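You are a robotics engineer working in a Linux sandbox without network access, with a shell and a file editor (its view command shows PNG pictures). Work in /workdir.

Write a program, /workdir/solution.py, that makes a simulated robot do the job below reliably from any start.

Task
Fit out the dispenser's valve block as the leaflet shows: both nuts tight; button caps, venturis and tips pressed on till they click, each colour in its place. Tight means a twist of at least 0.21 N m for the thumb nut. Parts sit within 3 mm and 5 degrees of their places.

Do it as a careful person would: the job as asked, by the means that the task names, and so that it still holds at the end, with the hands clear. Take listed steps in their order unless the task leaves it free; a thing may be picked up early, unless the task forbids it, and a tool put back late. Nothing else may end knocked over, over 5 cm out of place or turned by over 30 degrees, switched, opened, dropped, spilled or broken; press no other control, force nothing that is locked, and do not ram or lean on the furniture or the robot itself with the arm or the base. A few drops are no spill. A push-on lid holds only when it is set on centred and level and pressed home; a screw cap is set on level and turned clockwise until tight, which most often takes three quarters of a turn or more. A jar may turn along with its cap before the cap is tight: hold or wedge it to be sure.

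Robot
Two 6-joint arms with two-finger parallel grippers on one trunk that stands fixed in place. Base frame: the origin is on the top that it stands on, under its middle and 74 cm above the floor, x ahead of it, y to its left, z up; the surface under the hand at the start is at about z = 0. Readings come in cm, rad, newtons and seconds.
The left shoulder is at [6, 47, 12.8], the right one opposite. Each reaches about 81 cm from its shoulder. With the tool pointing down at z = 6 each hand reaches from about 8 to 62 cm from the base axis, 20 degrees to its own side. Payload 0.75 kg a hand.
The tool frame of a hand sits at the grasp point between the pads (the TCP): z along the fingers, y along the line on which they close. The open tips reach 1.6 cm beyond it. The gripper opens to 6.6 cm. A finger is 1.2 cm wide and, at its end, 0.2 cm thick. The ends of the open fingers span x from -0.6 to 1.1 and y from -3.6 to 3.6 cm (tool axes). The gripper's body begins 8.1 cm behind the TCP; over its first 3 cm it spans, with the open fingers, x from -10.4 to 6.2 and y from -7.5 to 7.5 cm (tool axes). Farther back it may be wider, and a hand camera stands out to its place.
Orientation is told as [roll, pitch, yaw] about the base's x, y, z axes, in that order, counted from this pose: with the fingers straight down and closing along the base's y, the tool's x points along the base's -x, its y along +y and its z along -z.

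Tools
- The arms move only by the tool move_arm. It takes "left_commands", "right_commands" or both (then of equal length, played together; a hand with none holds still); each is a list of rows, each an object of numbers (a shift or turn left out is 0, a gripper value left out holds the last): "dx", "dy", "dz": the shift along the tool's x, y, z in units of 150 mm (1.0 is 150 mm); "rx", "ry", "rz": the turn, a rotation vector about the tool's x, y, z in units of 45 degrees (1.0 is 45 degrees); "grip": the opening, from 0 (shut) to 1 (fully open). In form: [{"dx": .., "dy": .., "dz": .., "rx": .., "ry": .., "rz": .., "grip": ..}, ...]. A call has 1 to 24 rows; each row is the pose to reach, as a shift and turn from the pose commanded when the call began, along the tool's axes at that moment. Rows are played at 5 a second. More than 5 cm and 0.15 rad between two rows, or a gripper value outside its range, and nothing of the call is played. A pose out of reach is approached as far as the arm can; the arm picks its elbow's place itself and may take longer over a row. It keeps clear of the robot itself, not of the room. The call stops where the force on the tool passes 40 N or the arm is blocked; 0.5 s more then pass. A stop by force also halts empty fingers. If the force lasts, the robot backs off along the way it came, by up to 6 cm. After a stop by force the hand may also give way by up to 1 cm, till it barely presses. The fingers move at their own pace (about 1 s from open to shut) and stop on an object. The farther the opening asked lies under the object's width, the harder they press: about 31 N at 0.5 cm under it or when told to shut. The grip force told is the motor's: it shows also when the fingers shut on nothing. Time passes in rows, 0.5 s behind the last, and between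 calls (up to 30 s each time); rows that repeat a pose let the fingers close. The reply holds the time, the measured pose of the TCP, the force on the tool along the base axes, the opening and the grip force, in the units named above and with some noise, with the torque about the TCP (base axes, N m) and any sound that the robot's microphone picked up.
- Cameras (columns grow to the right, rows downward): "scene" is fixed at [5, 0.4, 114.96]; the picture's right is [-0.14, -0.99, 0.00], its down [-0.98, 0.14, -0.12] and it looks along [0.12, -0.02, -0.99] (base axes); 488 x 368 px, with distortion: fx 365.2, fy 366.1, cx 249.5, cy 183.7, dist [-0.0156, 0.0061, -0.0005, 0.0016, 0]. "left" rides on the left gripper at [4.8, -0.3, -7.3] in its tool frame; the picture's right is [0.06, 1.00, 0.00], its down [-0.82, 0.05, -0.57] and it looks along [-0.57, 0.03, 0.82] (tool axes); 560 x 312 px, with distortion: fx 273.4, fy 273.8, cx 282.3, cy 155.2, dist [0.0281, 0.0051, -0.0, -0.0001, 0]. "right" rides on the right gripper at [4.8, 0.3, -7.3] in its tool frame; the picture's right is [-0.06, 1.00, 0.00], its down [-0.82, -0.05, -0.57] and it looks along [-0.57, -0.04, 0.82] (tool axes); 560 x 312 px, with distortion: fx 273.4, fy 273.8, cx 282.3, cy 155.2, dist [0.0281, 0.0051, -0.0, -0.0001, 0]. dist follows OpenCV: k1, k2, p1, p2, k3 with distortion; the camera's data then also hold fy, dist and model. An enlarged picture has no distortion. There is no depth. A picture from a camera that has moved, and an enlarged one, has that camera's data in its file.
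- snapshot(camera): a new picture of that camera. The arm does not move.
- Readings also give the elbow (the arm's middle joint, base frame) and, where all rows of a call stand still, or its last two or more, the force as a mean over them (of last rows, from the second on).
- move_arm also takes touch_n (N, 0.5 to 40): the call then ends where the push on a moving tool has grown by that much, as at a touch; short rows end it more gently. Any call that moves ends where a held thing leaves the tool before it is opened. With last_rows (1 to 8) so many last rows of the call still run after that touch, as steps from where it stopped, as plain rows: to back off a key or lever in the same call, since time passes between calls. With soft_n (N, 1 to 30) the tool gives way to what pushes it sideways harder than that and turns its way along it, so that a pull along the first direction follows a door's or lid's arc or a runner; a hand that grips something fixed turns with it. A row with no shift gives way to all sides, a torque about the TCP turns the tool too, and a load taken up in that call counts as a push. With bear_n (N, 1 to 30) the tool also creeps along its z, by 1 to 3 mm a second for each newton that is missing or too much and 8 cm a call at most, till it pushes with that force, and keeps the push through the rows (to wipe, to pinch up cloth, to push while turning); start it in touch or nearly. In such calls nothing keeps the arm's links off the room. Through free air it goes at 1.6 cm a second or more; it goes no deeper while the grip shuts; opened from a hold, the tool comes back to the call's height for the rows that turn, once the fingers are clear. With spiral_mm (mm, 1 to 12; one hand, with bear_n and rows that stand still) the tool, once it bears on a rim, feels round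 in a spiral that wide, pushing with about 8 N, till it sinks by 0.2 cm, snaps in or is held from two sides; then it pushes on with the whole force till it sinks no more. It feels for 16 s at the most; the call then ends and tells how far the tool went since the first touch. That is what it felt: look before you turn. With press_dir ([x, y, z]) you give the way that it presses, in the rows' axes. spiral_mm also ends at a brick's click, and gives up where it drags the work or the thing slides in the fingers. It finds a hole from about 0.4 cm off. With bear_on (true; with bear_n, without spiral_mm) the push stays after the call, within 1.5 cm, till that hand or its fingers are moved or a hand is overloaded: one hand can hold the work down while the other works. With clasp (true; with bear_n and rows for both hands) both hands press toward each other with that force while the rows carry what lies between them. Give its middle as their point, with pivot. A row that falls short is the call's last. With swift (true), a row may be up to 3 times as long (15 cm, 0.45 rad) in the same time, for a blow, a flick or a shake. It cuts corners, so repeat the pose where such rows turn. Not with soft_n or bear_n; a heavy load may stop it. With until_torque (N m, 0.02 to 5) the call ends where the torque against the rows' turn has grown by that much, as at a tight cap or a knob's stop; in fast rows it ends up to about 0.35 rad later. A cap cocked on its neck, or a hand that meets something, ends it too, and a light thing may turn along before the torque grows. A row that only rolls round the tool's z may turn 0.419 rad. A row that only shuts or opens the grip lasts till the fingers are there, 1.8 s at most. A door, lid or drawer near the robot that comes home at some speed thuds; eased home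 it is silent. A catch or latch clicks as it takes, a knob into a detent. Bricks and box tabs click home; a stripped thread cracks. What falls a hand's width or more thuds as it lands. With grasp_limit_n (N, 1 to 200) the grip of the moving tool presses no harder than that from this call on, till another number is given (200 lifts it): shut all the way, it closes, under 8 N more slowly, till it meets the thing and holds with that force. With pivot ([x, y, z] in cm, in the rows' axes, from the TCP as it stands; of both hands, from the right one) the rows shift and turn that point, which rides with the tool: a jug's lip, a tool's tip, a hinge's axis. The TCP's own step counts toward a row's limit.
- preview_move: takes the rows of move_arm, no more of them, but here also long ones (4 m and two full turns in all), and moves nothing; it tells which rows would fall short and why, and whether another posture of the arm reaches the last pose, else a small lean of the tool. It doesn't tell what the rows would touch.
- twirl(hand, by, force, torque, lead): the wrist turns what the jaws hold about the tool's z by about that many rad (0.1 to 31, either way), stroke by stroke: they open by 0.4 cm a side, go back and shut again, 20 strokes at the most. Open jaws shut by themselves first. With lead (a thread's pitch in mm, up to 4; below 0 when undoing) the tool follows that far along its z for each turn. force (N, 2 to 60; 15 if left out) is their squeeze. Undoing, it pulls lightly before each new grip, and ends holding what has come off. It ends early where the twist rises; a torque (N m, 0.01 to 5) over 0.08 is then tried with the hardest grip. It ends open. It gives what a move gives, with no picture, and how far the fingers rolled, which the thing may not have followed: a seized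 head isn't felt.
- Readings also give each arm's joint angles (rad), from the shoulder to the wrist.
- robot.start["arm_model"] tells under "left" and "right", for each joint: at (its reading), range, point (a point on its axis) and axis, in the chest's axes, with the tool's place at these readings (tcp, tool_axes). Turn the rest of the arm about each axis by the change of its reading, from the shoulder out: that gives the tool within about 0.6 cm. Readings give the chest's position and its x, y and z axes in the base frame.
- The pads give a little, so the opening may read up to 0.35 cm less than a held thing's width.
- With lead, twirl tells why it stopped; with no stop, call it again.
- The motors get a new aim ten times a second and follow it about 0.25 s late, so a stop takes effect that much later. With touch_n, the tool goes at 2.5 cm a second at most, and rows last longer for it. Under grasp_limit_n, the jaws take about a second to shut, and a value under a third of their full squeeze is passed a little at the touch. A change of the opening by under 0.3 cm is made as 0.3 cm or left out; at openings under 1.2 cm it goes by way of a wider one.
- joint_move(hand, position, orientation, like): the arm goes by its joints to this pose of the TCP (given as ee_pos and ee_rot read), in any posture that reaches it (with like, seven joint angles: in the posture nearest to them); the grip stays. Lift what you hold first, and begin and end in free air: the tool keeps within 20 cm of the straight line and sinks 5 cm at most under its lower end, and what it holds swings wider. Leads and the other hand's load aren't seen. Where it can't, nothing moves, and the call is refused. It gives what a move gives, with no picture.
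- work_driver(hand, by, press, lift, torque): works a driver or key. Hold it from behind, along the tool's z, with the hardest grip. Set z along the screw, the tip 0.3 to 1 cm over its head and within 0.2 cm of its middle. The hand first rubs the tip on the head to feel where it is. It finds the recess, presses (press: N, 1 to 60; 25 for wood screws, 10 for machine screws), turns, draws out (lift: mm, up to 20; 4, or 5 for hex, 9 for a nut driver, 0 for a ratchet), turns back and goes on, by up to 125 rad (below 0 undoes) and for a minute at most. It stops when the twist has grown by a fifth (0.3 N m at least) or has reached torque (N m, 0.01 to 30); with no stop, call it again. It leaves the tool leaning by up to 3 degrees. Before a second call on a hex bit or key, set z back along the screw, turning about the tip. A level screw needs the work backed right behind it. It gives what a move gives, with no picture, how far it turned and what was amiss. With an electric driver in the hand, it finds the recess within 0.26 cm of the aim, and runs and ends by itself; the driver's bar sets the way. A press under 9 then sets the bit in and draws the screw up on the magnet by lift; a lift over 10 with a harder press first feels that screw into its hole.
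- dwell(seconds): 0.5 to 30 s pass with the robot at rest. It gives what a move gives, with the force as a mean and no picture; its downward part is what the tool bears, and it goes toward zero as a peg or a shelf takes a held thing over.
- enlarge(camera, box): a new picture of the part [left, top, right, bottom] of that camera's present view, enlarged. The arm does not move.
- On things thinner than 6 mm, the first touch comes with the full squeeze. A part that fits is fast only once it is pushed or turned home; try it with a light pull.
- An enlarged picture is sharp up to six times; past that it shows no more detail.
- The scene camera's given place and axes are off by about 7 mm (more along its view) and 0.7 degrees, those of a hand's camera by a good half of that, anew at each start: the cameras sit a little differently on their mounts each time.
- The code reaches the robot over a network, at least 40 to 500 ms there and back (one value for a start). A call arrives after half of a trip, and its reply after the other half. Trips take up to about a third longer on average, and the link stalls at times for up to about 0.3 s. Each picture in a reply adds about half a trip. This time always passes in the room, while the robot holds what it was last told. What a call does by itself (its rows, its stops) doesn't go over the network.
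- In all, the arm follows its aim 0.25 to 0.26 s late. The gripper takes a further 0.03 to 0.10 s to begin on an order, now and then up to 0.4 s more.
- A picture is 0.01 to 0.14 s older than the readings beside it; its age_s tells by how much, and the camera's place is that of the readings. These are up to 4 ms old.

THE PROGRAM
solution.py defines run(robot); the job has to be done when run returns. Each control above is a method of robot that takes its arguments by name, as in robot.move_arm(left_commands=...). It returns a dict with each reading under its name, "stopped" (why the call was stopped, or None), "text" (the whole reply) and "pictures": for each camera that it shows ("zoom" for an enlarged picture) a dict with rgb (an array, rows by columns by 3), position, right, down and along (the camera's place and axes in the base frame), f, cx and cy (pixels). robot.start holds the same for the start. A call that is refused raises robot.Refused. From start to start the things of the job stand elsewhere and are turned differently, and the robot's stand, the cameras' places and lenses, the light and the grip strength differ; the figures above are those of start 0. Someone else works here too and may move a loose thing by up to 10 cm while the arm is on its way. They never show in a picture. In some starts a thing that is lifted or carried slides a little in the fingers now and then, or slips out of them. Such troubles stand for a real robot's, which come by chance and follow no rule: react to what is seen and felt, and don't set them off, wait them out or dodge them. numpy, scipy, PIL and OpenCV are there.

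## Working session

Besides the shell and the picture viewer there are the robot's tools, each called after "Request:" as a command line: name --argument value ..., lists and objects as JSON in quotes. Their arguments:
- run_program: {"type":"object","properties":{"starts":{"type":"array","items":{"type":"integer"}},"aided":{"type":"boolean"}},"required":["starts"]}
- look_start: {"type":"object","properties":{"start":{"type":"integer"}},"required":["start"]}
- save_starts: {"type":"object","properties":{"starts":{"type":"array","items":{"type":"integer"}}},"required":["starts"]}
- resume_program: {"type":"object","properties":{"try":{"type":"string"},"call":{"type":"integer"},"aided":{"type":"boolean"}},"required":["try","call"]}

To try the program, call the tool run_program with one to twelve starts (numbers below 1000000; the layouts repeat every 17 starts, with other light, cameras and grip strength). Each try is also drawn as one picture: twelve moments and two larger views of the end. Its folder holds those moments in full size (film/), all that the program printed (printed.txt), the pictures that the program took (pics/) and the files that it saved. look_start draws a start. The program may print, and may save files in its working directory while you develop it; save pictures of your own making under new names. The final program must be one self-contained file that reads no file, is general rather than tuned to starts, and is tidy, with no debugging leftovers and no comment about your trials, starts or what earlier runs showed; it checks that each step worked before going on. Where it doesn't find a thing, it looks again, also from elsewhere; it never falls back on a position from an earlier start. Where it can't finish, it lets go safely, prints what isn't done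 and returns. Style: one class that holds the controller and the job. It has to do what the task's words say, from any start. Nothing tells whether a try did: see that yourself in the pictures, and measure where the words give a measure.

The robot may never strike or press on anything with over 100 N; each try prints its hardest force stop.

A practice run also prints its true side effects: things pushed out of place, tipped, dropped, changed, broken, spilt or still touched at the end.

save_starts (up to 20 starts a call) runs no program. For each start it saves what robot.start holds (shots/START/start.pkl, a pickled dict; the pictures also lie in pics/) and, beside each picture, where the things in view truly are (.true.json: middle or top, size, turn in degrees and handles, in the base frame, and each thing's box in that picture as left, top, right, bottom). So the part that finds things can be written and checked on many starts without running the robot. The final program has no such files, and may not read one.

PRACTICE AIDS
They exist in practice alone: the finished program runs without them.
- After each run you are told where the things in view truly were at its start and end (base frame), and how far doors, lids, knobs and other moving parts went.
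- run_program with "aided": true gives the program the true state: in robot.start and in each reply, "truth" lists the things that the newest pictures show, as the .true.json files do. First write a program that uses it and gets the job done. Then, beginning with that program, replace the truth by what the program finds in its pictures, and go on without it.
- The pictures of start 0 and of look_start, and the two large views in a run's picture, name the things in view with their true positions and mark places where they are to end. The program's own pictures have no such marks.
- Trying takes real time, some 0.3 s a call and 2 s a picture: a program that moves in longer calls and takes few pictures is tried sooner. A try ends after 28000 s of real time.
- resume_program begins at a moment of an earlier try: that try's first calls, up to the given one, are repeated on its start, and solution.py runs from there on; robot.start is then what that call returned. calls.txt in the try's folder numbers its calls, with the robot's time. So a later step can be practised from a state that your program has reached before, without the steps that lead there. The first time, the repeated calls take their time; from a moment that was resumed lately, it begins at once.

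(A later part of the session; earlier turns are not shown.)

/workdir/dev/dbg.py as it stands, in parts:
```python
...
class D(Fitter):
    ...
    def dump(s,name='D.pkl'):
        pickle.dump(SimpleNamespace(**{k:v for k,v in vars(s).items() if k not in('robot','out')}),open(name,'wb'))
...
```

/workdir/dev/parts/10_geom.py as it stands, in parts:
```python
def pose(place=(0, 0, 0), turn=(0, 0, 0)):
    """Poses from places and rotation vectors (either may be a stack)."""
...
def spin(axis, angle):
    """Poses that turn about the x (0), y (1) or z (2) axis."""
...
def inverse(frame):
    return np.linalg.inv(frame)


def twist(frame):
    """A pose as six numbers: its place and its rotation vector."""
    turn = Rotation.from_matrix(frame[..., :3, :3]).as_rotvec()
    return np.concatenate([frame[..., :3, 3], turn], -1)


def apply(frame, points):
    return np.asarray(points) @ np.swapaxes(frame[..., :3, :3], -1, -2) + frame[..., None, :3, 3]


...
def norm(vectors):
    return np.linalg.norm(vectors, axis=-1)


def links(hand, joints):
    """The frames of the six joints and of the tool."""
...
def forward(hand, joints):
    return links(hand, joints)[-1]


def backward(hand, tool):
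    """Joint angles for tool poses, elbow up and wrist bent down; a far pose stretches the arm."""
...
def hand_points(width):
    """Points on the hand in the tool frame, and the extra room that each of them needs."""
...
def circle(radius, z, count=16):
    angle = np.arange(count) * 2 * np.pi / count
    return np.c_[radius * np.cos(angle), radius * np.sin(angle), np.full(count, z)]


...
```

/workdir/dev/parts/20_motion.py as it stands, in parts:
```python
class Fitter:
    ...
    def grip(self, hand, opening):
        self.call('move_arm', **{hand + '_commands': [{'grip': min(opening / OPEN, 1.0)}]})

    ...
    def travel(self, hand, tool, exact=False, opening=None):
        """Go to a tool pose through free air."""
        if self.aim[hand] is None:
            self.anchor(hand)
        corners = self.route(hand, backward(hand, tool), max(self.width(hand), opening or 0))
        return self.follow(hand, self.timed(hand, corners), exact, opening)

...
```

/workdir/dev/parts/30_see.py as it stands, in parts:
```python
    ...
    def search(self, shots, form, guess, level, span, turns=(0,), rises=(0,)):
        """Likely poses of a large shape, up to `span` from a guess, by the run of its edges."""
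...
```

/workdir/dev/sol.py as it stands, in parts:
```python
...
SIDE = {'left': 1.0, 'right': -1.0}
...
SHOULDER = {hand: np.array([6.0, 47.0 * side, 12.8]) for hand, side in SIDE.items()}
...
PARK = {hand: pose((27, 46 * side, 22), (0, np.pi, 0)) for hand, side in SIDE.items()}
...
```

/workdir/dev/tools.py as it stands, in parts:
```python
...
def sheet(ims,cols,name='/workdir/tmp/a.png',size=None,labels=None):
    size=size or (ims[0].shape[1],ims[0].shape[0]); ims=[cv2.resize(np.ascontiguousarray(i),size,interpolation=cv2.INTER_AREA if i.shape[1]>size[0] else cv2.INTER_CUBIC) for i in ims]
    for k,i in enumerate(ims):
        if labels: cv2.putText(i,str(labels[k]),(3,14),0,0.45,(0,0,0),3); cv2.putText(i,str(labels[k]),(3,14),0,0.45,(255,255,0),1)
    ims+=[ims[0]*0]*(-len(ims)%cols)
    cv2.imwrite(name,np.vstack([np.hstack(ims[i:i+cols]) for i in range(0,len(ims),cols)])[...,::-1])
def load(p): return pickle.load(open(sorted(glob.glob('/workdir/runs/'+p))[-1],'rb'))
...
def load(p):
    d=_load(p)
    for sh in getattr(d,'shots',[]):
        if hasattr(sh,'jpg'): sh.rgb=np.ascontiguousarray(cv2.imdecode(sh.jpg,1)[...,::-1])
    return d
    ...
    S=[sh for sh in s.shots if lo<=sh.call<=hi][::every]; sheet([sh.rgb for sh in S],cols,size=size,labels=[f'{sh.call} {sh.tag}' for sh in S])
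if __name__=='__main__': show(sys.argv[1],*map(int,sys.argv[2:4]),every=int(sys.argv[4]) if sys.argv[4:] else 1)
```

```bash
cd /workdir
cp solution.py tmp/exp_plate.py
cat > solution.py <<'E'
import sys
sys.path.insert(0,'/workdir/dev')
from dbg import *
def run(robot):
    s=D(robot); rng=np.random.default_rng(0); out=[]
    for h in SIDE: s.travel(h,PARK[h])
    for h,N in (('right',520),('left',160)):
        q0=backward(h,s.aim[h]); n=0
        while n<N:
            r=rng.uniform(6,30) if rng.random()<.65 else rng.uniform(25,62); a=rng.uniform(-1.6,1.6) if r<30 else -SIDE[h]*rng.uniform(0.9,1.7)
            T=pose(SHOULDER[h]*(1,1,0)+(r*np.cos(a),r*np.sin(a),rng.uniform(1,22) if rng.random()<.5 else rng.uniform(1,5)))@spin(2,rng.uniform(0,6.3))@spin(1,np.pi+rng.uniform(0,.95))@spin(2,rng.uniform(0,6.3))
            q=backward(h,T)
            if (q<[-1.7,-1.5,.3,-2.9,.3,-2.95]).any() or (q>[1.7,1.2,3.0,2.9,2.15,2.95]).any(): continue
            Q=q0+(q-q0)*(np.linspace(0,1,25)[1:,None]**.6)
            steps=twist(inverse(s.aim[h])@forward(h,Q))/([15]*3+[np.pi/4]*3)
            rows=[dict(zip(('dx','dy','dz','rx','ry','rz'),st)) for st in steps.tolist()]; n+=1
            try: t=robot.preview_move(**{h+'_commands':rows})['text']
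            except robot.Refused as e: t='REFUSED '+str(e)
            out.append((h,Q,t))
    pickle.dump(out,open('prev.pkl','wb'))
E
```

```text
(no output)
```

Request:
run_program --starts '[0]' --aided true

```text
start 0: the program ran to its end; ended at 70 s after 684 calls; force stops 0; side effects: none; picture: runs/018_start0/film.png
truly, at the start (base frame, cm): inlet strainer middle [12.5, 28.2, 1.4], turned -7.0 degrees; inlet strainer middle [45.1, 23.9, 1.4], turned -120.0 degrees; inlet strainer middle [18.3, 11.8, 1.4], turned -115.0 degrees; inlet strainer middle [23.0, 33.2, 1.4], turned 42.0 degrees; retaining plate middle [45.8, -5.1, 1.8], turned -91.0 degrees; venturi middle [38.1, 40.4, 1.2], turned 161.0 degrees; metering tip middle [25.1, -54.0, 0.8], turned -155.0 degrees; button cap middle [29.2, -43.4, 2.7], turned 95.0 degrees; venturi middle [35.3, 13.9, 1.2], turned 70.0 degrees; metering tip middle [39.7, -25.1, 0.8], turned -40.0 degrees; button cap middle [33.6, -27.2, 1.3], turned 36.0 degrees; venturi middle [52.6, 19.2, 1.2], turned -79.0 degrees; metering tip middle [23.8, -27.8, 0.8], turned -49.0 degrees; button cap middle [29.2, -52.3, 0.9], turned 156.0 degrees; venturi middle [60.8, 25.3, 1.2], turned 63.0 degrees; metering tip middle [26.3, -46.9, 0.8], turned -122.0 degrees
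truly, at the end (base frame, cm): inlet strainer middle [12.5, 28.2, 1.4], turned -7.0 degrees; inlet strainer middle [45.1, 23.9, 1.4], turned -120.0 degrees; inlet strainer middle [18.3, 11.8, 1.4], turned -115.0 degrees; inlet strainer middle [23.0, 33.2, 1.4], turned 42.0 degrees; retaining plate middle [45.8, -5.1, 1.8], turned -91.0 degrees; venturi middle [38.1, 40.4, 1.2], turned 161.0 degrees; metering tip middle [25.1, -54.0, 0.8], turned -155.0 degrees; button cap middle [29.2, -43.4, 2.7], turned 95.0 degrees; venturi middle [35.3, 13.9, 1.2], turned 70.0 degrees; metering tip middle [39.7, -25.1, 0.8], turned -40.0 degrees; button cap middle [33.6, -27.2, 1.3], turned 36.0 degrees; venturi middle [52.6, 19.2, 1.2], turned -79.0 degrees; metering tip middle [23.8, -27.8, 0.8], turned -49.0 degrees; button cap middle [29.2, -52.3, 0.9], turned 156.0 degrees; venturi middle [60.8, 25.3, 1.2], turned 63.0 degrees; metering tip middle [26.3, -46.9, 0.8], turned -122.0 degrees
```

```bash
cd /workdir && python - <<'E'
import pickle,glob,re,collections
P=pickle.load(open(sorted(glob.glob('runs/*/prev.pkl'))[-1],'rb'))
c=collections.Counter(re.sub(r'[-\d.]+(, )?','',t)[:260] for h,Q,t in P)
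for k,v in c.most_common(12): print(v,repr(k))
print([t for h,Q,t in P if 'body' in t][:3])
E
```

```text
377 'every row is in reach'
96 "right hand would fall short: row  (row : the arm would meet the robot's body; short by  cm and  rad; no clear posture reaches the last pose from here; it does with the tool turned by [] rad about the base axes)"
91 "right hand would fall short: row  (row : the arm would meet the robot's body; short by  cm and  rad; no clear posture reaches the last pose from here)"
34 "left hand would fall short: row  (row : the arm would meet the robot's body; short by  cm and  rad; no clear posture reaches the last pose from here; it does with the tool turned by [] rad about the base axes)"
25 'right hand would fall short: row  (row : joint  at its end ( is at the shoulder); short by  cm and  rad; another posture of the arm reaches the last pose)'
23 "left hand would fall short: row  (row : the arm would meet the robot's body; short by  cm and  rad; no clear posture reaches the last pose from here)"
13 'right hand would fall short: row  (row : joint  at its end ( is at the shoulder); short by  cm and  rad; no clear posture reaches the last pose from here; it does with the tool turned by [] rad about the base axes)'
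9 'left hand would fall short: row  (row : joint  at its end ( is at the shoulder); short by  cm and  rad; another posture of the arm reaches the last pose)'
5 "right hand would fall short: row  (row : the arm would meet the robot's body; short by  cm and  rad; another posture of the arm reaches the last pose)"
4 'right hand would fall short: row  (row : joint  at its end ( is at the shoulder); short by  cm and  rad; no clear posture reaches the last pose from here)'
2 'left hand would fall short: row  (row : joint  at its end ( is at the shoulder); short by  cm and  rad; no clear posture reaches the last pose from here; it does with the tool turned by [] rad about the base axes)'
1 "left hand would fall short: row  (row : the arm would meet the robot's body; short by  cm and  rad; another posture of the arm reaches the last pose)"
["right hand would fall short: row 24 (row 24: the arm would meet the robot's body; short by 0.6 cm and 0.07 rad; no clear posture reaches the last pose from here; it does with the tool turned by [-0.192, 0.157, 0.052] rad about the base axes)", "right hand would fall short: row 20, 21, 22, 23, 24 (row 20: the arm would meet the robot's body; short by 0.3 cm and 0.017 rad; no clear posture reaches the last pose from here; it does with the tool turned by [-0.419, 0.227, -0.227] rad about the base axes)", "right hand would fall short: row 17, 18, 19, 20, 21, 22, 23, 24 (row 17: the arm would meet the robot's body; short by 0.3 cm and 0.017 rad; no clear posture reaches the last pose from here)"]
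```

```bash
cd /workdir && cat > tmp/sc.py <<'E'
import sys,re; sys.path.insert(0,'/workdir/dev')
from tools import *
import matplotlib; matplotlib.use('Agg'); import matplotlib.pyplot as plt
E
python -c "import matplotlib" 2>&1; cat > tmp/sc.py <<'E'
import sys,re; sys.path.insert(0,'/workdir/dev')
from tools import *
P=pickle.load(open('runs/018_start0/prev.pkl','rb'))
free=[];bad=[];jl=[]
for h,Q,t in P:
    m=re.search(r'\(row (\d+): (.*?);',t); k=int(m.group(1))-1 if m else 24
    free+=list(Q[:k])
    if m: (bad if 'body' in m.group(2) else jl).append(np.r_[Q[k],h=='left'])
free,bad,jl=map(np.array,(free,bad,jl))
if __name__=='__main__':
    print(len(free),len(bad),len(jl)); print(jl[:,1].round(2))
    def feat(q):
        F=links('right',q[:,:6]); w=F[4][:,:3,3]-SHOULDER['right']; T=F[-1]
        return np.c_[q[:,0],q[:,1],q[:,2],q[:,4],norm(w[:,:2]),w[:,2]+12.8,norm(T[:,:2,3]-SHOULDER['right'][:2]),T[:,2,3]]
    A,B=feat(free),feat(bad); ims=[]
    for i,j in ((0,1),(0,4),(2,3),(4,5),(6,7),(1,2)):
        im=np.full((400,500,3),255,np.uint8); lo,hi=A[:,[i,j]].min(0),A[:,[i,j]].max(0)
        for X,c in ((A,(0,160,0)),(B,(255,0,0))):
            for u in ((X[:,[i,j]]-lo)/(hi-lo)*(460,-360)+(20,380)).astype(int): cv2.circle(im,tuple(map(int,u)),1 if c[1] else 2,c,-1)
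        cv2.putText(im,f'{i},{j} {lo.round(2)} {hi.round(2)}',(5,395),0,.45,(0,0,0)); ims.append(im)
    sheet(ims,3)
E
python tmp/sc.py
```

```text
Traceback (most recent call last):
  File "<string>", line 1, in <module>
    import matplotlib
ModuleNotFoundError: No module named 'matplotlib'
14305 250 53
[-0.5  -0.05  0.42  0.72  0.   -0.12  0.36  0.36  0.46 -0.01  0.8  -0.15 -0.25  0.08  0.47 -0.19 -0.15  0.02 -0.05  0.03  0.49 -0.02 -0.33 -0.19  0.19 -0.1  -0.53 -0.54  0.06  0.17  0.08 -0.15  0.34
  0.23 -0.41  0.46  0.48  0.15 -0.41 -0.17  0.26  0.15  0.07  0.38 -0.04 -0.13 -0.22 -0.6   0.51 -0.67 -0.35  0.37 -0.09]
```

View /workdir/tmp/a.png

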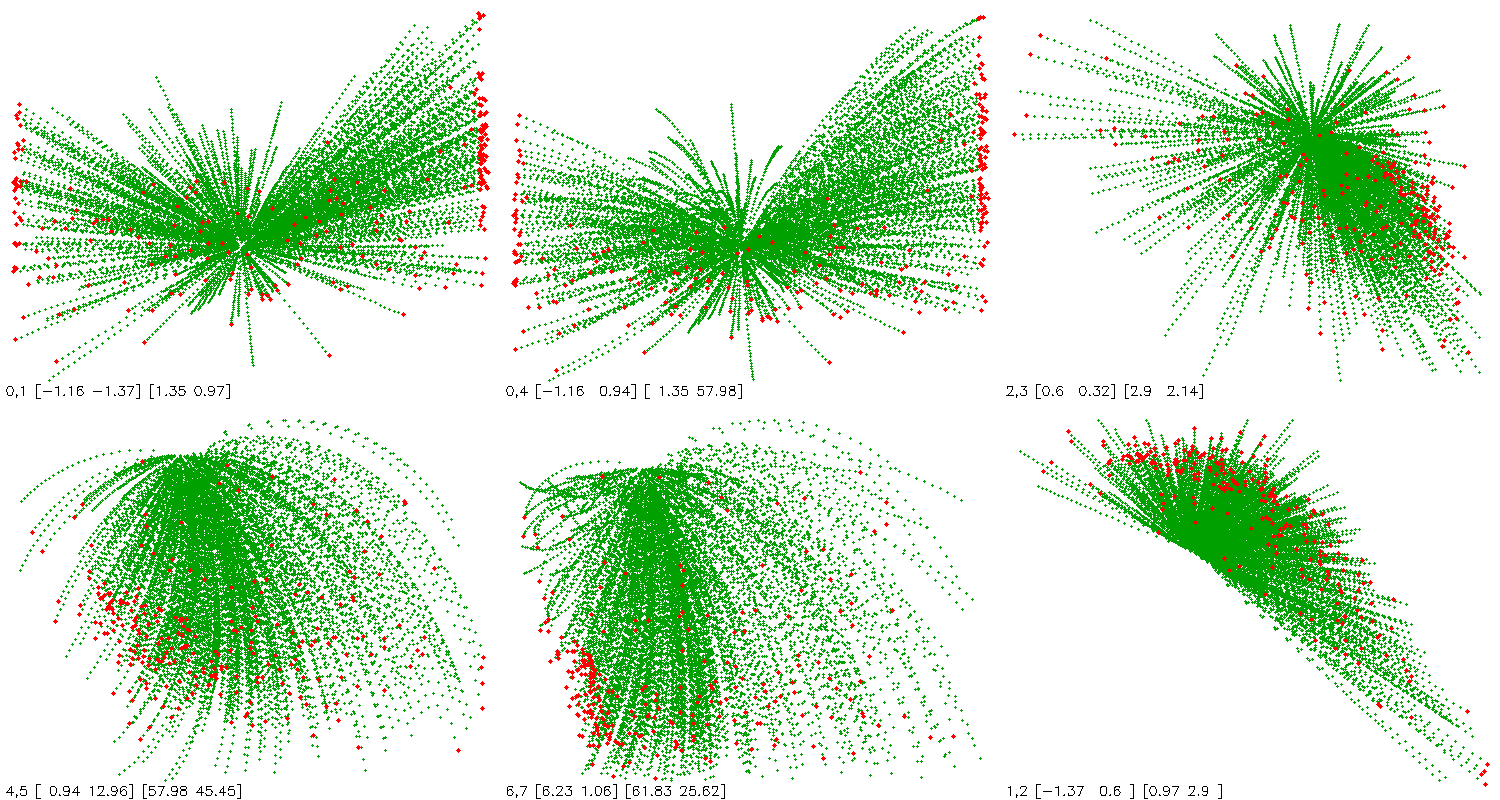

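```bash
cd /workdir && cat > tmp/sc2.py <<'E'
from sc import *
print('q1 bad lo',np.sort(bad[bad[:,0]<-1.05,0])[[0,-3,-2,-1]],'hi',np.sort(bad[bad[:,0]>1.25,0])[[0,1,2,-1]],'free',free[:,0].min(),free[:,0].max())
print([re.search(r'joint \d',t).group(0) for h,Q,t in P if 'at its end' in t][:8],np.abs(jl[:,5]).round(2)[:20],jl[:20,3].round(2),jl[:20,4].round(2))
B=bad[(bad[:,0]>-1.1)&(bad[:,0]<1.3)]; print(len(B))
hands=np.array([h=='left' for h,Q,t in P for _ in range((int(re.search(r'\(row (\d+):',t).group(1))-1) if '(row' in t else 24)])
def tools(q,left):
    T=np.where(left[:,None,None],forward('left',q[:,:6]),forward('right',q[:,:6])); T[:,1,3]-=np.where(left,47,-47); T[:,0,3]-=6; return T
TF,TB=tools(free,hands),tools(B,B[:,6]>0)
pts,_=hand_points(6.6)
keep=norm(TF[:,:2,3])<26; TF=TF[keep]; qF=free[keep]
PF,PB=apply(TF,pts),apply(TB,pts)
def gap(Pn,r,top): 
    a=norm(Pn[...,:2])-r; b=Pn[...,2]-top; return (np.hypot(np.maximum(a,0),np.maximum(b,0))+np.minimum(np.maximum(a,b),0)).min(1)
for r,top in ((7,12),(5,12),(5,16),(7,16),(7,20),(5,20),(3,20),(7,8)):
    gF,gB=gap(PF,r,top),gap(PB,r,top); print(r,top,'bad',np.percentile(gB,[0,25,50,75,95,100]).round(1),'free',np.percentile(gF,[0,.1,.5,2]).round(1),(gF<gB.max()).mean().round(3))
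# free envelope of hand points in (r,z)
R,Z=norm(PF[...,:2]).ravel(),PF[...,2].ravel()
print([(z,round(R[(Z>z)&(Z<z+2)].min(),1)) for z in range(0,34,2)])
g=gap(PB,5,16); o=np.argsort(-g)[:12]; print(np.c_[g[o],B[o]].round(2))
E
cd tmp && sed -i "s#'runs/#'/workdir/runs/#" sc.py && python sc2.py
```

```text
q1 bad lo [-1.198 -1.115 -1.071 -1.051] hi [1.267 1.267 1.305 1.398] free -1.1600845164518836 1.3528758964410863
['joint 6', 'joint 6', 'joint 6', 'joint 6', 'joint 6', 'joint 6', 'joint 6', 'joint 6'] [2.1  2.68 1.68 2.32 2.33 2.61 2.21 1.59 2.23 0.69 1.92 1.98 2.16 2.01 1.85 2.49 2.94 2.2  1.98 2.12] [-0.08 -0.25 -0.44  0.56  0.19  0.1  -0.28 -0.49 -0.05 -1.75 -0.   -0.44 -0.45 -0.28 -0.05  0.15  0.25  0.04 -0.14 -0.  ] [1.5  1.32 1.25 1.74 1.76 0.88 1.2  0.63 1.14 0.78 1.54 1.46 0.53 1.29 0.88 1.23 1.19 1.39 1.06 1.27]
122
7 12 bad [-1.2  1.6  2.4  3.4  5.8 30.3] free [-0.9 -0.1  1.   2.3] 1.0
5 12 bad [ 0.2  3.2  4.   5.3  7.8 32.3] free [0.6 1.2 2.4 3.9] 1.0
5 16 bad [-1.   1.4  3.4  5.   7.8 32.3] free [-1.7 -0.4  0.3  1.9] 1.0
7 16 bad [-2.4 -0.1  1.4  3.   5.8 30.3] free [-2.1 -1.6 -0.9  0.5] 1.0
7 20 bad [-4.4 -0.6  1.4  2.9  5.8 30.3] free [-4.1 -3.2 -2.5 -1. ] 1.0
5 20 bad [-3.2  1.4  3.4  4.9  7.8 32.3] free [-2.5 -1.9 -1.   0.6] 1.0
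3 20 bad [-1.2  3.4  5.4  6.9  9.8 34.3] free [-1.1 -0.5  0.3  2.3] 1.0
7 8 bad [ 1.1  3.2  3.8  4.3  7.  30.3] free [1.4 2.4 3.2 4.3] 1.0
[(0, np.float64(12.1)), (2, np.float64(11.6)), (4, np.float64(10.8)), (6, np.float64(9.6)), (8, np.float64(6.5)), (10, np.float64(5.7)), (12, np.float64(4.9)), (14, np.float64(2.5)), (16, np.float64(2.4)), (18, np.float64(1.3)), (20, np.float64(0.4)), (22, np.float64(0.1)), (24, np.float64(0.4)), (26, np.float64(1.1)), (28, np.float64(2.0)), (30, np.float64(2.8)), (32, np.float64(2.7))]
[[32.29  1.19  0.53  1.76  1.03  1.08 -2.61  0.  ]
 [26.58  1.14  0.11  1.63  0.53  1.58 -2.06  0.  ]
 [19.43  1.07 -0.07  2.09  0.57  1.14 -2.36  0.  ]
 [17.5   1.27  0.16  1.82 -0.17  1.85 -1.89  1.  ]
 [11.22 -1.01 -0.58  2.41 -0.35  0.93  2.32  0.  ]
 [ 8.24 -0.87 -0.32  2.71  1.12  0.48  1.34  0.  ]
 [ 7.84  0.08 -0.13  2.79  1.24  0.71  0.46  1.  ]
 [ 6.5   0.52  0.17  2.3  -0.01  1.49 -1.31  0.  ]
 [ 6.4   0.83 -0.14  2.39 -0.06  1.42 -1.36  1.  ]
 [ 6.39 -0.2  -0.08  2.45 -0.15  1.39  0.62  0.  ]
 [ 6.26  0.76 -0.25  2.82 -1.24  0.94 -0.    0.  ]
 [ 6.25 -0.04 -0.08  2.42  0.07  1.47 -0.42  0.  ]]
```

```bash
cd /workdir/tmp && cat > sc3.py <<'E'
from sc import *
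from scipy.optimize import minimize
hands=np.array([h=='left' for h,Q,t in P for _ in range((int(re.search(r'\(row (\d+):',t).group(1))-1) if '(row' in t else 24)])
def tools(q,left):
    T=np.where(left[:,None,None],forward('left',q[:,:6]),forward('right',q[:,:6])); T[:,1,3]-=np.where(left,47,-47); T[:,0,3]-=6; return T
B=bad[(bad[:,0]>-1.1)&(bad[:,0]<1.3)]; TB=tools(B,B[:,6]>0); ok=norm(TB[:,:2,3])<28; 
q0=backward('right',PARK['right']); ok&=np.abs(B[:,5])<2.0+9*(norm(TB[:,:2,3])<17); B,TB=B[ok],TB[ok]
TF=tools(free,hands); k=norm(TF[:,:2,3])<28; TF=TF[k]; qF=free[k]; print(len(B),len(TF))
def model(x,T):
    pts=[(0,0,x[0]),(x[1],0,x[2]),(0,x[3],x[4]),(0,-x[3],x[4]),(x[5],0,x[6]),(0,0,x[7])]; r=[x[8],x[9],x[10],x[10],x[11],x[12]]
    p=apply(T,np.array(pts)); d=np.hypot(norm(p[...,:2]),np.maximum(p[...,2]-x[13],0))
    return (d-r)
def loss(x): return np.logaddexp(0,model(x,TB).min(1)*3).sum()*4+np.logaddexp(0,-model(x,TF).min(1)*3).sum()
best=None; rng=np.random.default_rng(0)
for it in range(6):
    x0=np.array([0,-9,-11,6,-7,5,-8,-20,11,11,10,10,12,10.])+rng.normal(0,1.5,14)*(it>0)
    r=minimize(loss,x0,method='L-BFGS-B'); m=model(r.x,TB); f=model(r.x,TF).min(1)
    print(round(r.fun),r.x.round(1),'bad',np.percentile(m.min(1),[0,50,90,97,100]).round(1),np.bincount(m.argmin(1),minlength=6),'free',np.percentile(f,[0,.1,1]).round(1))
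    if best is None or r.fun<best.fun: best=r
m=model(best.x,TB).min(1); o=np.argsort(-m)[:8]; print(np.c_[m[o],B[o]].round(2))
E
python sc3.py
```

```text
116 10376
751 [ -0.7  -3.9 -16.6   3.3  -1.4  -0.9 -11.1 -20.   14.3  20.6  14.6  19.3  12.    2.5] bad [-2.7 -0.4  0.5  1.  14.2] [12  5 54 40  5  0] free [-4.9 -1.3 -0.1]
767 [ -0.7  -3.9 -16.8   3.   -1.6   1.5 -10.5 -18.   11.9  20.6  14.8  17.2  10.9   2.5] bad [-2.6 -0.4  0.5  1.1 14.1] [ 0  5 59 50  2  0] free [-5.1 -1.4 -0.1]
760 [ -0.2  -3.9 -16.9   3.1  -1.6   1.6 -10.6 -19.5  13.8  20.6  14.8  17.2  10.1   2.6] bad [-2.6 -0.4  0.5  1.1 14.2] [ 6  5 56 47  2  0] free [-5.1 -1.4 -0.1]
757 [ -1.3  -3.8 -16.8   3.3  -1.5   1.2 -11.  -18.   14.9  20.6  14.6  17.6  10.1   2.5] bad [-2.6 -0.4  0.5  1.  14.2] [14  5 54 41  2  0] free [-5.1 -1.3 -0.1]
772 [ -0.3  -1.7 -13.1   3.1  -1.2   2.1  -6.5 -20.7  13.2  20.5  14.6  10.9  12.9   2.4] bad [-2.7 -0.4  0.5  1.6 14. ] [ 0 11 58 47  0  0] free [-2.2 -1.3 -0.1]
812 [  0.1  -3.9 -16.8   3.5  -2.3   3.4  -9.1 -18.6  14.6  20.7  14.9   9.5  11.4   2.2] bad [-2.5 -0.5  0.7  1.9 13.9] [29  5 46 36  0  0] free [-5.1 -1.3 -0.1]
[[14.17  1.27  0.16  1.82 -0.17  1.85 -1.89  1.  ]
 [ 2.21 -0.01 -1.01  2.49 -0.27  1.84 -0.93  0.  ]
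 [ 2.11 -0.96 -1.25  2.57  0.4   1.76  1.45  0.  ]
 [ 1.17 -0.44 -0.92  2.54  0.44  1.95 -0.25  1.  ]
 [ 0.73 -0.88 -0.12  2.38  0.05  1.45  0.87  0.  ]
 [ 0.71 -0.87 -0.32  2.71  1.12  0.48  1.34  0.  ]
 [ 0.69 -0.45 -0.48  2.53  0.1   1.26  0.63  0.  ]
 [ 0.59  0.6  -0.29  2.46 -0.16  1.35 -0.58  0.  ]]
```

```bash
cd /workdir && python - <<'E'
import json,glob,numpy as np
out=[];far=[]
for st in range(17):
    T={}
    for f in glob.glob(f'shots/{st}/pics/*.true.json'):
        for t in json.load(open(f))['things']: T[t['name'],round(t['centre'][0]),round(t['centre'][1])]=t
    for t in T.values():
        c=np.array(t['centre']); d=min(np.hypot(c[0]-6,c[1]-47),np.hypot(c[0]-6,c[1]+47)); out.append((round(d,1),st,t['name'].split()[-1],t['centre'],t['tilt']))
out.sort(); print(len(out)); 
for o in out[:12]+out[-30:]:
    if o[2]!='plate': print(o)
import collections; print(collections.Counter((o[2],o[4]) for o in out))
X=np.array([o[3] for o in out]); print(X.min(0),X.max(0))
E
```

```text
272
(np.float64(13.0), 8, 'cap', [13.3, -36.3, 0.9], 0)
(np.float64(13.6), 6, 'strainer', [16.5, 38.4, 1.4], 0)
(np.float64(13.8), 13, 'strainer', [11.8, 34.5, 1.4], 0)
(np.float64(14.1), 3, 'venturi', [15.0, 36.2, 1.2], 90)
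(np.float64(14.1), 14, 'venturi', [16.4, 37.5, 1.2], 90)
(np.float64(14.6), 7, 'strainer', [12.7, 34.0, 1.4], 0)
(np.float64(14.6), 15, 'strainer', [16.0, 36.3, 1.4], 0)
(np.float64(15.3), 1, 'venturi', [21.2, 48.5, 1.2], 90)
(np.float64(15.4), 6, 'tip', [20.6, -42.1, 0.7], 90)
(np.float64(15.4), 12, 'tip', [21.4, -46.0, 0.7], 90)
(np.float64(15.5), 8, 'strainer', [21.2, 44.0, 1.4], 0)
(np.float64(17.0), 13, 'tip', [23.0, -47.5, 0.7], 90)
(np.float64(53.6), 12, 'strainer', [56.9, 30.3, 1.4], 0)
(np.float64(53.8), 10, 'venturi', [57.1, 30.3, 1.2], 90)
(np.float64(54.3), 0, 'venturi', [52.6, 19.2, 1.2], 90)
(np.float64(54.3), 13, 'venturi', [54.6, 22.7, 1.1], 90)
(np.float64(54.5), 9, 'strainer', [48.4, 12.8, 1.4], 0)
(np.float64(54.9), 3, 'venturi', [55.1, 22.4, 1.2], 90)
(np.float64(54.9), 14, 'strainer', [55.2, 22.7, 1.4], 0)
(np.float64(55.0), 11, 'cap', [50.6, -14.8, 0.9], 0)
(np.float64(55.2), 13, 'venturi', [49.0, 12.4, 1.2], 90)
(np.float64(56.0), 2, 'venturi', [59.9, 31.7, 1.2], 90)
(np.float64(56.4), 10, 'strainer', [57.6, 24.2, 1.4], 0)
(np.float64(56.9), 12, 'venturi', [56.1, 20.0, 1.2], 90)
(np.float64(57.4), 2, 'tip', [49.6, -9.7, 0.7], 90)
(np.float64(58.2), 11, 'strainer', [51.0, 10.1, 1.4], 0)
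(np.float64(58.9), 0, 'venturi', [60.8, 25.3, 1.2], 90)
(np.float64(59.5), 11, 'cap', [50.3, -7.3, 0.9], 0)
(np.float64(65.1), 10, 'strainer', [63.6, 16.6, 1.4], 0)
Counter({('venturi', 90): 65, ('tip', 90): 65, ('strainer', 0): 64, ('cap', 0): 54, ('plate', 0): 17, ('cap', 90): 2, ('nut', 0): 2, ('cap', 180): 2, ('cap', 89): 1})
[  1.6 -54.6   0.7] [63.6 50.8  2.7]
```

```bash
cd /workdir && cat > solution.py <<'E'
import sys
sys.path.insert(0,'/workdir/dev')
from dbg import *
def run(robot):
    s=D(robot); out=[]
    for h in SIDE: s.travel(h,PARK[h])
    for h,N,w,seed in (('right',450,3.5,0),('right',60,6.6,0),('left',60,3.5,0)):
        rng=np.random.default_rng(seed); s.grip(h,w); q0=backward(h,s.aim[h]); n=0
        while n<N:
            a=rng.uniform(-.6,1.0); z=rng.uniform(.8,5) if rng.random()<.7 else rng.uniform(5,22); az=rng.normal(0,1.0)
            R=spin(2,a+az)@spin(1,np.pi+rng.uniform(0,.95))@spin(2,rng.uniform(0,6.3))
            r=np.r_[24,np.linspace(21,9,19)]; T=pose(SHOULDER['right']*(1,1,0)+np.c_[r*np.cos(a),r*np.sin(a),z+0*r])@R
            Q=backward('right',T); q=Q[8]
            if (q<[-1.05,-1.5,.3,-2.9,.3,-2.6]).any() or (q>[1.25,1.2,3.0,2.9,2.15,2.6]).any(): continue
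            Q=np.vstack([np.linspace(q0,Q[0],6)[1:-1],Q]); steps=twist(inverse(s.aim[h])@forward(h,Q))
            for k in range(1,24):
                v=steps[k,3:]; alt=v*(1-2*np.pi/norm(v))
                if norm(alt-steps[k-1,3:])<norm(v-steps[k-1,3:]): steps[k,3:]=alt
            steps=steps/([15]*3+[np.pi/4]*3)
            rows=[dict(zip(('dx','dy','dz','rx','ry','rz'),st)) for st in steps.tolist()]; n+=1
            try: t=robot.preview_move(**{h+'_commands':rows})['text']
            except robot.Refused as e: t='REFUSED '+str(e)
            out.append((h,Q,t))
    pickle.dump(out,open('prev.pkl','wb'))
E
```

```text
(no output)
```

Request:
run_program --starts '[0]' --aided true

```text
start 0: the program ran to its end; ended at 64 s after 577 calls; force stops 0; side effects: none; picture: runs/019_start0/film.png
truly, at the start (base frame, cm): inlet strainer middle [12.5, 28.2, 1.4], turned -7.0 degrees; inlet strainer middle [45.1, 23.9, 1.4], turned -120.0 degrees; inlet strainer middle [18.3, 11.8, 1.4], turned -115.0 degrees; inlet strainer middle [23.0, 33.2, 1.4], turned 42.0 degrees; retaining plate middle [45.8, -5.1, 1.8], turned -91.0 degrees; venturi middle [38.1, 40.4, 1.2], turned 161.0 degrees; metering tip middle [25.1, -54.0, 0.8], turned -155.0 degrees; button cap middle [29.2, -43.4, 2.7], turned 95.0 degrees; venturi middle [35.3, 13.9, 1.2], turned 70.0 degrees; metering tip middle [39.7, -25.1, 0.8], turned -40.0 degrees; button cap middle [33.6, -27.2, 1.3], turned 36.0 degrees; venturi middle [52.6, 19.2, 1.2], turned -79.0 degrees; metering tip middle [23.8, -27.8, 0.8], turned -49.0 degrees; button cap middle [29.2, -52.3, 0.9], turned 156.0 degrees; venturi middle [60.8, 25.3, 1.2], turned 63.0 degrees; metering tip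 middle [26.3, -46.9, 0.8], turned -122.0 degrees
truly, at the end (base frame, cm): inlet strainer middle [12.5, 28.2, 1.4], turned -7.0 degrees; inlet strainer middle [45.1, 23.9, 1.4], turned -120.0 degrees; inlet strainer middle [18.3, 11.8, 1.4], turned -115.0 degrees; inlet strainer middle [23.0, 33.2, 1.4], turned 42.0 degrees; retaining plate middle [45.8, -5.1, 1.8], turned -91.0 degrees; venturi middle [38.1, 40.4, 1.2], turned 161.0 degrees; metering tip middle [25.1, -54.0, 0.8], turned -155.0 degrees; button cap middle [29.2, -43.4, 2.7], turned 95.0 degrees; venturi middle [35.3, 13.9, 1.2], turned 70.0 degrees; metering tip middle [39.7, -25.1, 0.8], turned -40.0 degrees; button cap middle [33.6, -27.2, 1.3], turned 36.0 degrees; venturi middle [52.6, 19.2, 1.2], turned -79.0 degrees; metering tip middle [23.8, -27.8, 0.8], turned -49.0 degrees; button cap middle [29.2, -52.3, 0.9], turned 156.0 degrees; venturi middle [60.8, 25.3, 1.2], turned 63.0 degrees; metering tip middle [26.3, -46.9, 0.8], turned -122.0 degrees
```

```bash
cd /workdir/tmp && cat > sc4.py <<'E'
import sys,re; sys.path.insert(0,'/workdir/dev')
from tools import *
P=pickle.load(open('/workdir/runs/019_start0/prev.pkl','rb'))
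def first(t):
    m=re.search(r'\(row (\d+): (.*?); short by ([\d.]+)',t); return (int(m.group(1))-1,m.group(2),float(m.group(3))) if m else (24,'',0)
R=[first(t) for h,Q,t in P]
if __name__=='__main__':
    import collections; print(collections.Counter(r[1] for r in R))
    print('open',[R[450+k][0]-R[k][0] for k in range(60)]); print('left',[R[510+k][0]-R[k][0] for k in range(60)])
    rows=[]
    for (h,Q,t),(k,why,sh) in list(zip(P,R))[:450]:
        if 'body' in why and k>4:
            T=forward('right',Q[k]); p=T[:3,3]-SHOULDER['right']*(1,1,0); e=np.r_[p[:2]/norm(p[:2]),0]
            rows.append((norm(p[:2])+.33,p[2],-T[:3,2]@e,T[:3,1]@e,T[:3,0]@e,Q[k,0],Q[k,2],Q[k,4]))
    A=np.array(rows); A=A[(A[:,5]>-1.1)&(A[:,5]<1.3)&(A[:,1]<5)]; print(np.percentile(A[:,0],[0,5,25,50,75,100])); print(A[np.argsort(A[:,0])][:25].round(2))
E
python sc4.py
```

```text
Counter({"the arm would meet the robot's body": 456, '': 111, "the arm can't take that pose from this posture": 3})
open [-1, 0, -2, -2, 0, -2, 0, 0, -2, 0, 0, 0, 0, -1, 0, -2, -2, 0, 0, -2, -2, 0, 0, 1, 0, -3, 0, -2, -2, 0, -2, -2, -1, -2, 0, 0, 0, 0, -2, -2, 0, -2, -2, 0, 0, -2, 0, -2, -2, -1, 0, -2, 0, 0, 0, 0, 1, 1, 0, -2]
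left [0, 0, 0, 0, 0, 0, 0, 0, 0, 0, 0, 0, 0, 0, 0, 0, 0, 0, 0, 0, 0, 0, 0, 0, 0, 0, 0, 0, 0, 0, 0, 0, 0, 0, 0, 0, 0, 0, 0, 0, 0, 0, 0, 0, 0, 0, 0, 0, 0, 0, 0, 0, 0, 0, 0, 0, 0, 0, 0, 0]
[11.33  12.663 13.33  13.997 15.33  21.33 ]
[[11.33  0.94  0.58 -0.43 -0.69  1.12  2.53  1.23]
 [11.33  1.59  0.55  0.19  0.81 -0.36  2.55  1.23]
 [11.33  2.52  0.43  0.17  0.89  0.68  2.61  1.19]
 [11.33  1.4   0.39  0.15 -0.91  0.44  2.6   1.21]
 [12.    1.68  0.33 -0.09  0.94  0.63  2.64  1.11]
 [12.    3.83  0.52  0.3  -0.8  -0.32  2.49  1.39]
 [12.    2.52  0.41  0.33 -0.85 -0.62  2.51  1.36]
 [12.    3.5   0.28  0.11  0.95  0.94  2.59  1.3 ]
 [12.    1.97  0.28  0.13  0.95  0.85  2.63  1.19]
 [12.    1.62  0.64  0.34  0.69 -0.19  2.47  1.32]
 [12.    4.56  0.5   0.17  0.85  0.51  2.53  1.34]
 [12.    1.98  0.76  0.04 -0.65  0.64  2.41  1.4 ]
 [12.    3.14  0.47 -0.13 -0.87  0.71  2.49  1.4 ]
 [12.    3.41  0.32  0.21 -0.93  0.56  2.64  1.16]
 [12.66  1.37  0.46  0.1  -0.88  0.87  2.53  1.22]
 [12.66  0.83  0.78 -0.59 -0.21  0.22  2.38  1.38]
 [12.66  3.79  0.42 -0.02 -0.91  1.21  2.55  1.28]
 [12.66  2.44  0.31  0.34 -0.89  0.2   2.65  1.07]
 [12.66  1.88  0.54 -0.26 -0.8  -0.09  2.51  1.25]
 [12.66  2.84  0.22 -0.04 -0.98  0.06  2.69  1.04]
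 [12.66  4.16  0.13  0.05 -0.99 -0.05  2.71  1.05]
 [12.66  1.47  0.41  0.52  0.75 -0.27  2.6   1.1 ]
 [12.66  2.63  0.46 -0.43 -0.78  0.17  2.57  1.18]
 [12.66  3.18  0.15  0.23 -0.96 -0.07  2.7   1.09]
 [12.66  2.01  0.66 -0.24  0.72  0.89  2.45  1.33]]
```

```bash
cd /workdir/tmp && cat > sc5.py <<'E'
import sys,re; sys.path.insert(0,'/workdir/dev')
from tools import *
from scipy.optimize import minimize
F=[];B=[]
for run in (18,19):
  for n,(h,Q,t) in enumerate(pickle.load(open(f'/workdir/runs/0{run}_start0/prev.pkl','rb'))):
    w=6.6 if run==18 or 450<=n<510 else 3.5
    m=re.search(r'\(row (\d+): (.*?); short by ([\d.]+)',t); k=int(m.group(1))-1 if m else 24
    T=forward(h,Q); T[:,:2,3]-=SHOULDER[h][:2]
    F+=[(T[j],w,Q[j]) for j in range(max(k-4,0),k) if norm(T[j,:2,3])<26]
    if m and 'body' in m.group(2) and -1.1<Q[k,0]<1.3 and norm(T[k,:2,3])<22: B.append((T[k],w,Q[k]))
F,B=[[np.array(c) for c in zip(*X)] for X in (F,B)]; print(len(F[0]),len(B[0]))
def model(x,D):
    T,w,Q=D; o=np.zeros(len(w))
    pts=[(o,s*(w/2+x[0]),o+x[1]) for s in(1,-1)]+[(o+x[2],o,o+x[3]),(o+x[4],o,o+x[5]),(o,o+x[6],o+x[7]),(o,o-x[6],o+x[7])]
    p=np.einsum('nij,kjn->nki',T[:,:3,:3],np.array(pts))+T[:,None,:3,3]
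    return np.hypot(norm(p[...,:2]),np.maximum(p[...,2]-x[8],0))-x[[9,9,10,11,12,12]]
def loss(x): return np.logaddexp(0,model(x,B).min(1)*4).sum()*2+np.logaddexp(0,-model(x,F).min(1)*4).sum()
best=None; rng=np.random.default_rng(0)
for it in range(8):
    x0=np.array([0,-1.4,-5,-15,0,-11,4,-7,2.5,14.6,19,18,14.])+rng.normal(0,1.5,13)*(it>0)
    r=minimize(loss,x0,method='L-BFGS-B'); m=model(r.x,B); f=model(r.x,F).min(1)
    print(round(r.fun),r.x.round(1),'bad',np.percentile(m.min(1),[0,50,90,98,100]).round(1),np.bincount(m.argmin(1),minlength=6),'free',np.percentile(f,[0,1,5]).round(1))
    if best is None or r.fun<best.fun: best=r
m=model(best.x,B).min(1); o=np.argsort(-m)[:8]; print(np.c_[m[o],B[2][o],B[0][o,2,3]].round(2))
E
python sc5.py
```

```text
3803 553
1678 [  0.   -1.7  -5.6 -17.4  -0.1 -11.2   1.9  -6.3   3.5  13.8  19.   18.   15.5] bad [-2.5 -0.3  0.6  1.1  2.3] [207 205   8  11  60  62] free [-1.9 -1.  -0.3]
1678 [ -0.   -1.8  -5.5 -17.7  -0.4 -11.1   2.1  -4.4   3.5  13.9  19.2  18.3  14.7] bad [-2.5 -0.3  0.6  1.1  2.2] [189 192   6  33  68  65] free [-1.9 -1.  -0.3]
1679 [  0.   -1.7  -6.6 -17.4  -0.3 -11.1   1.9  -6.4   3.4  13.8  18.4  18.2  15.5] bad [-2.5 -0.3  0.6  1.1  2.3] [208 204   6  23  55  57] free [-1.9 -1.  -0.3]
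2028 [ -1.8  -6.6  -5.3 -17.5  -0.6 -12.4   2.3  -2.5   4.2  11.4  18.8  18.5  14. ] bad [-2.2 -0.4  0.8  1.6  2.3] [  0   0   6  32 257 258] free [-2.3 -1.  -0.3]
1723 [  0.1  -2.1  -5.7 -17.   -0.4 -10.9   2.2  -8.    3.5  14.   18.8  18.4  14.5] bad [-2.4 -0.3  0.6  1.1  2.4] [240 241   6  66   0   0] free [-1.9 -1.  -0.3]
1684 [  0.   -1.7  -3.  -14.1  -5.6 -17.4   1.9  -7.4   3.5  13.8  17.   19.   16. ] bad [-2.5 -0.4  0.6  1.1  2.3] [208 207   0   8  63  67] free [-1.9 -1.  -0.3]
1724 [  0.1  -2.3  -5.7 -17.1  -0.6 -11.8   2.1  -6.1   3.5  14.1  18.8  18.6  13.6] bad [-2.4 -0.4  0.6  1.2  2.4] [254 253   6  40   0   0] free [-1.9 -1.  -0.3]
1723 [  0.1  -2.3  -5.7 -17.6  -0.5 -12.    3.1  -9.    3.5  14.2  19.   18.6  12.4] bad [-2.4 -0.4  0.6  1.2  2.4] [258 259   6  30   0   0] free [-1.8 -1.  -0.3]
[[ 2.27 -0.01 -1.01  2.49 -0.27  1.84 -0.93 17.68]
 [ 2.17 -0.96 -1.25  2.57  0.4   1.76  1.45 16.92]
 [ 1.58 -0.3  -0.24  2.66  0.    0.72 -2.04  0.81]
 [ 1.35 -0.16 -0.34  2.46 -0.17  1.58  0.86 10.78]
 [ 1.28 -0.88 -0.12  2.38  0.05  1.45  0.87  7.45]
 [ 1.27  0.4  -0.11  2.61  0.44  0.93 -2.13  0.96]
 [ 1.25  0.7   0.19  2.28  0.07  1.53  0.86  4.63]
 [ 1.19 -0.44 -0.92  2.54  0.44  1.95 -0.25 17.8 ]]
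```

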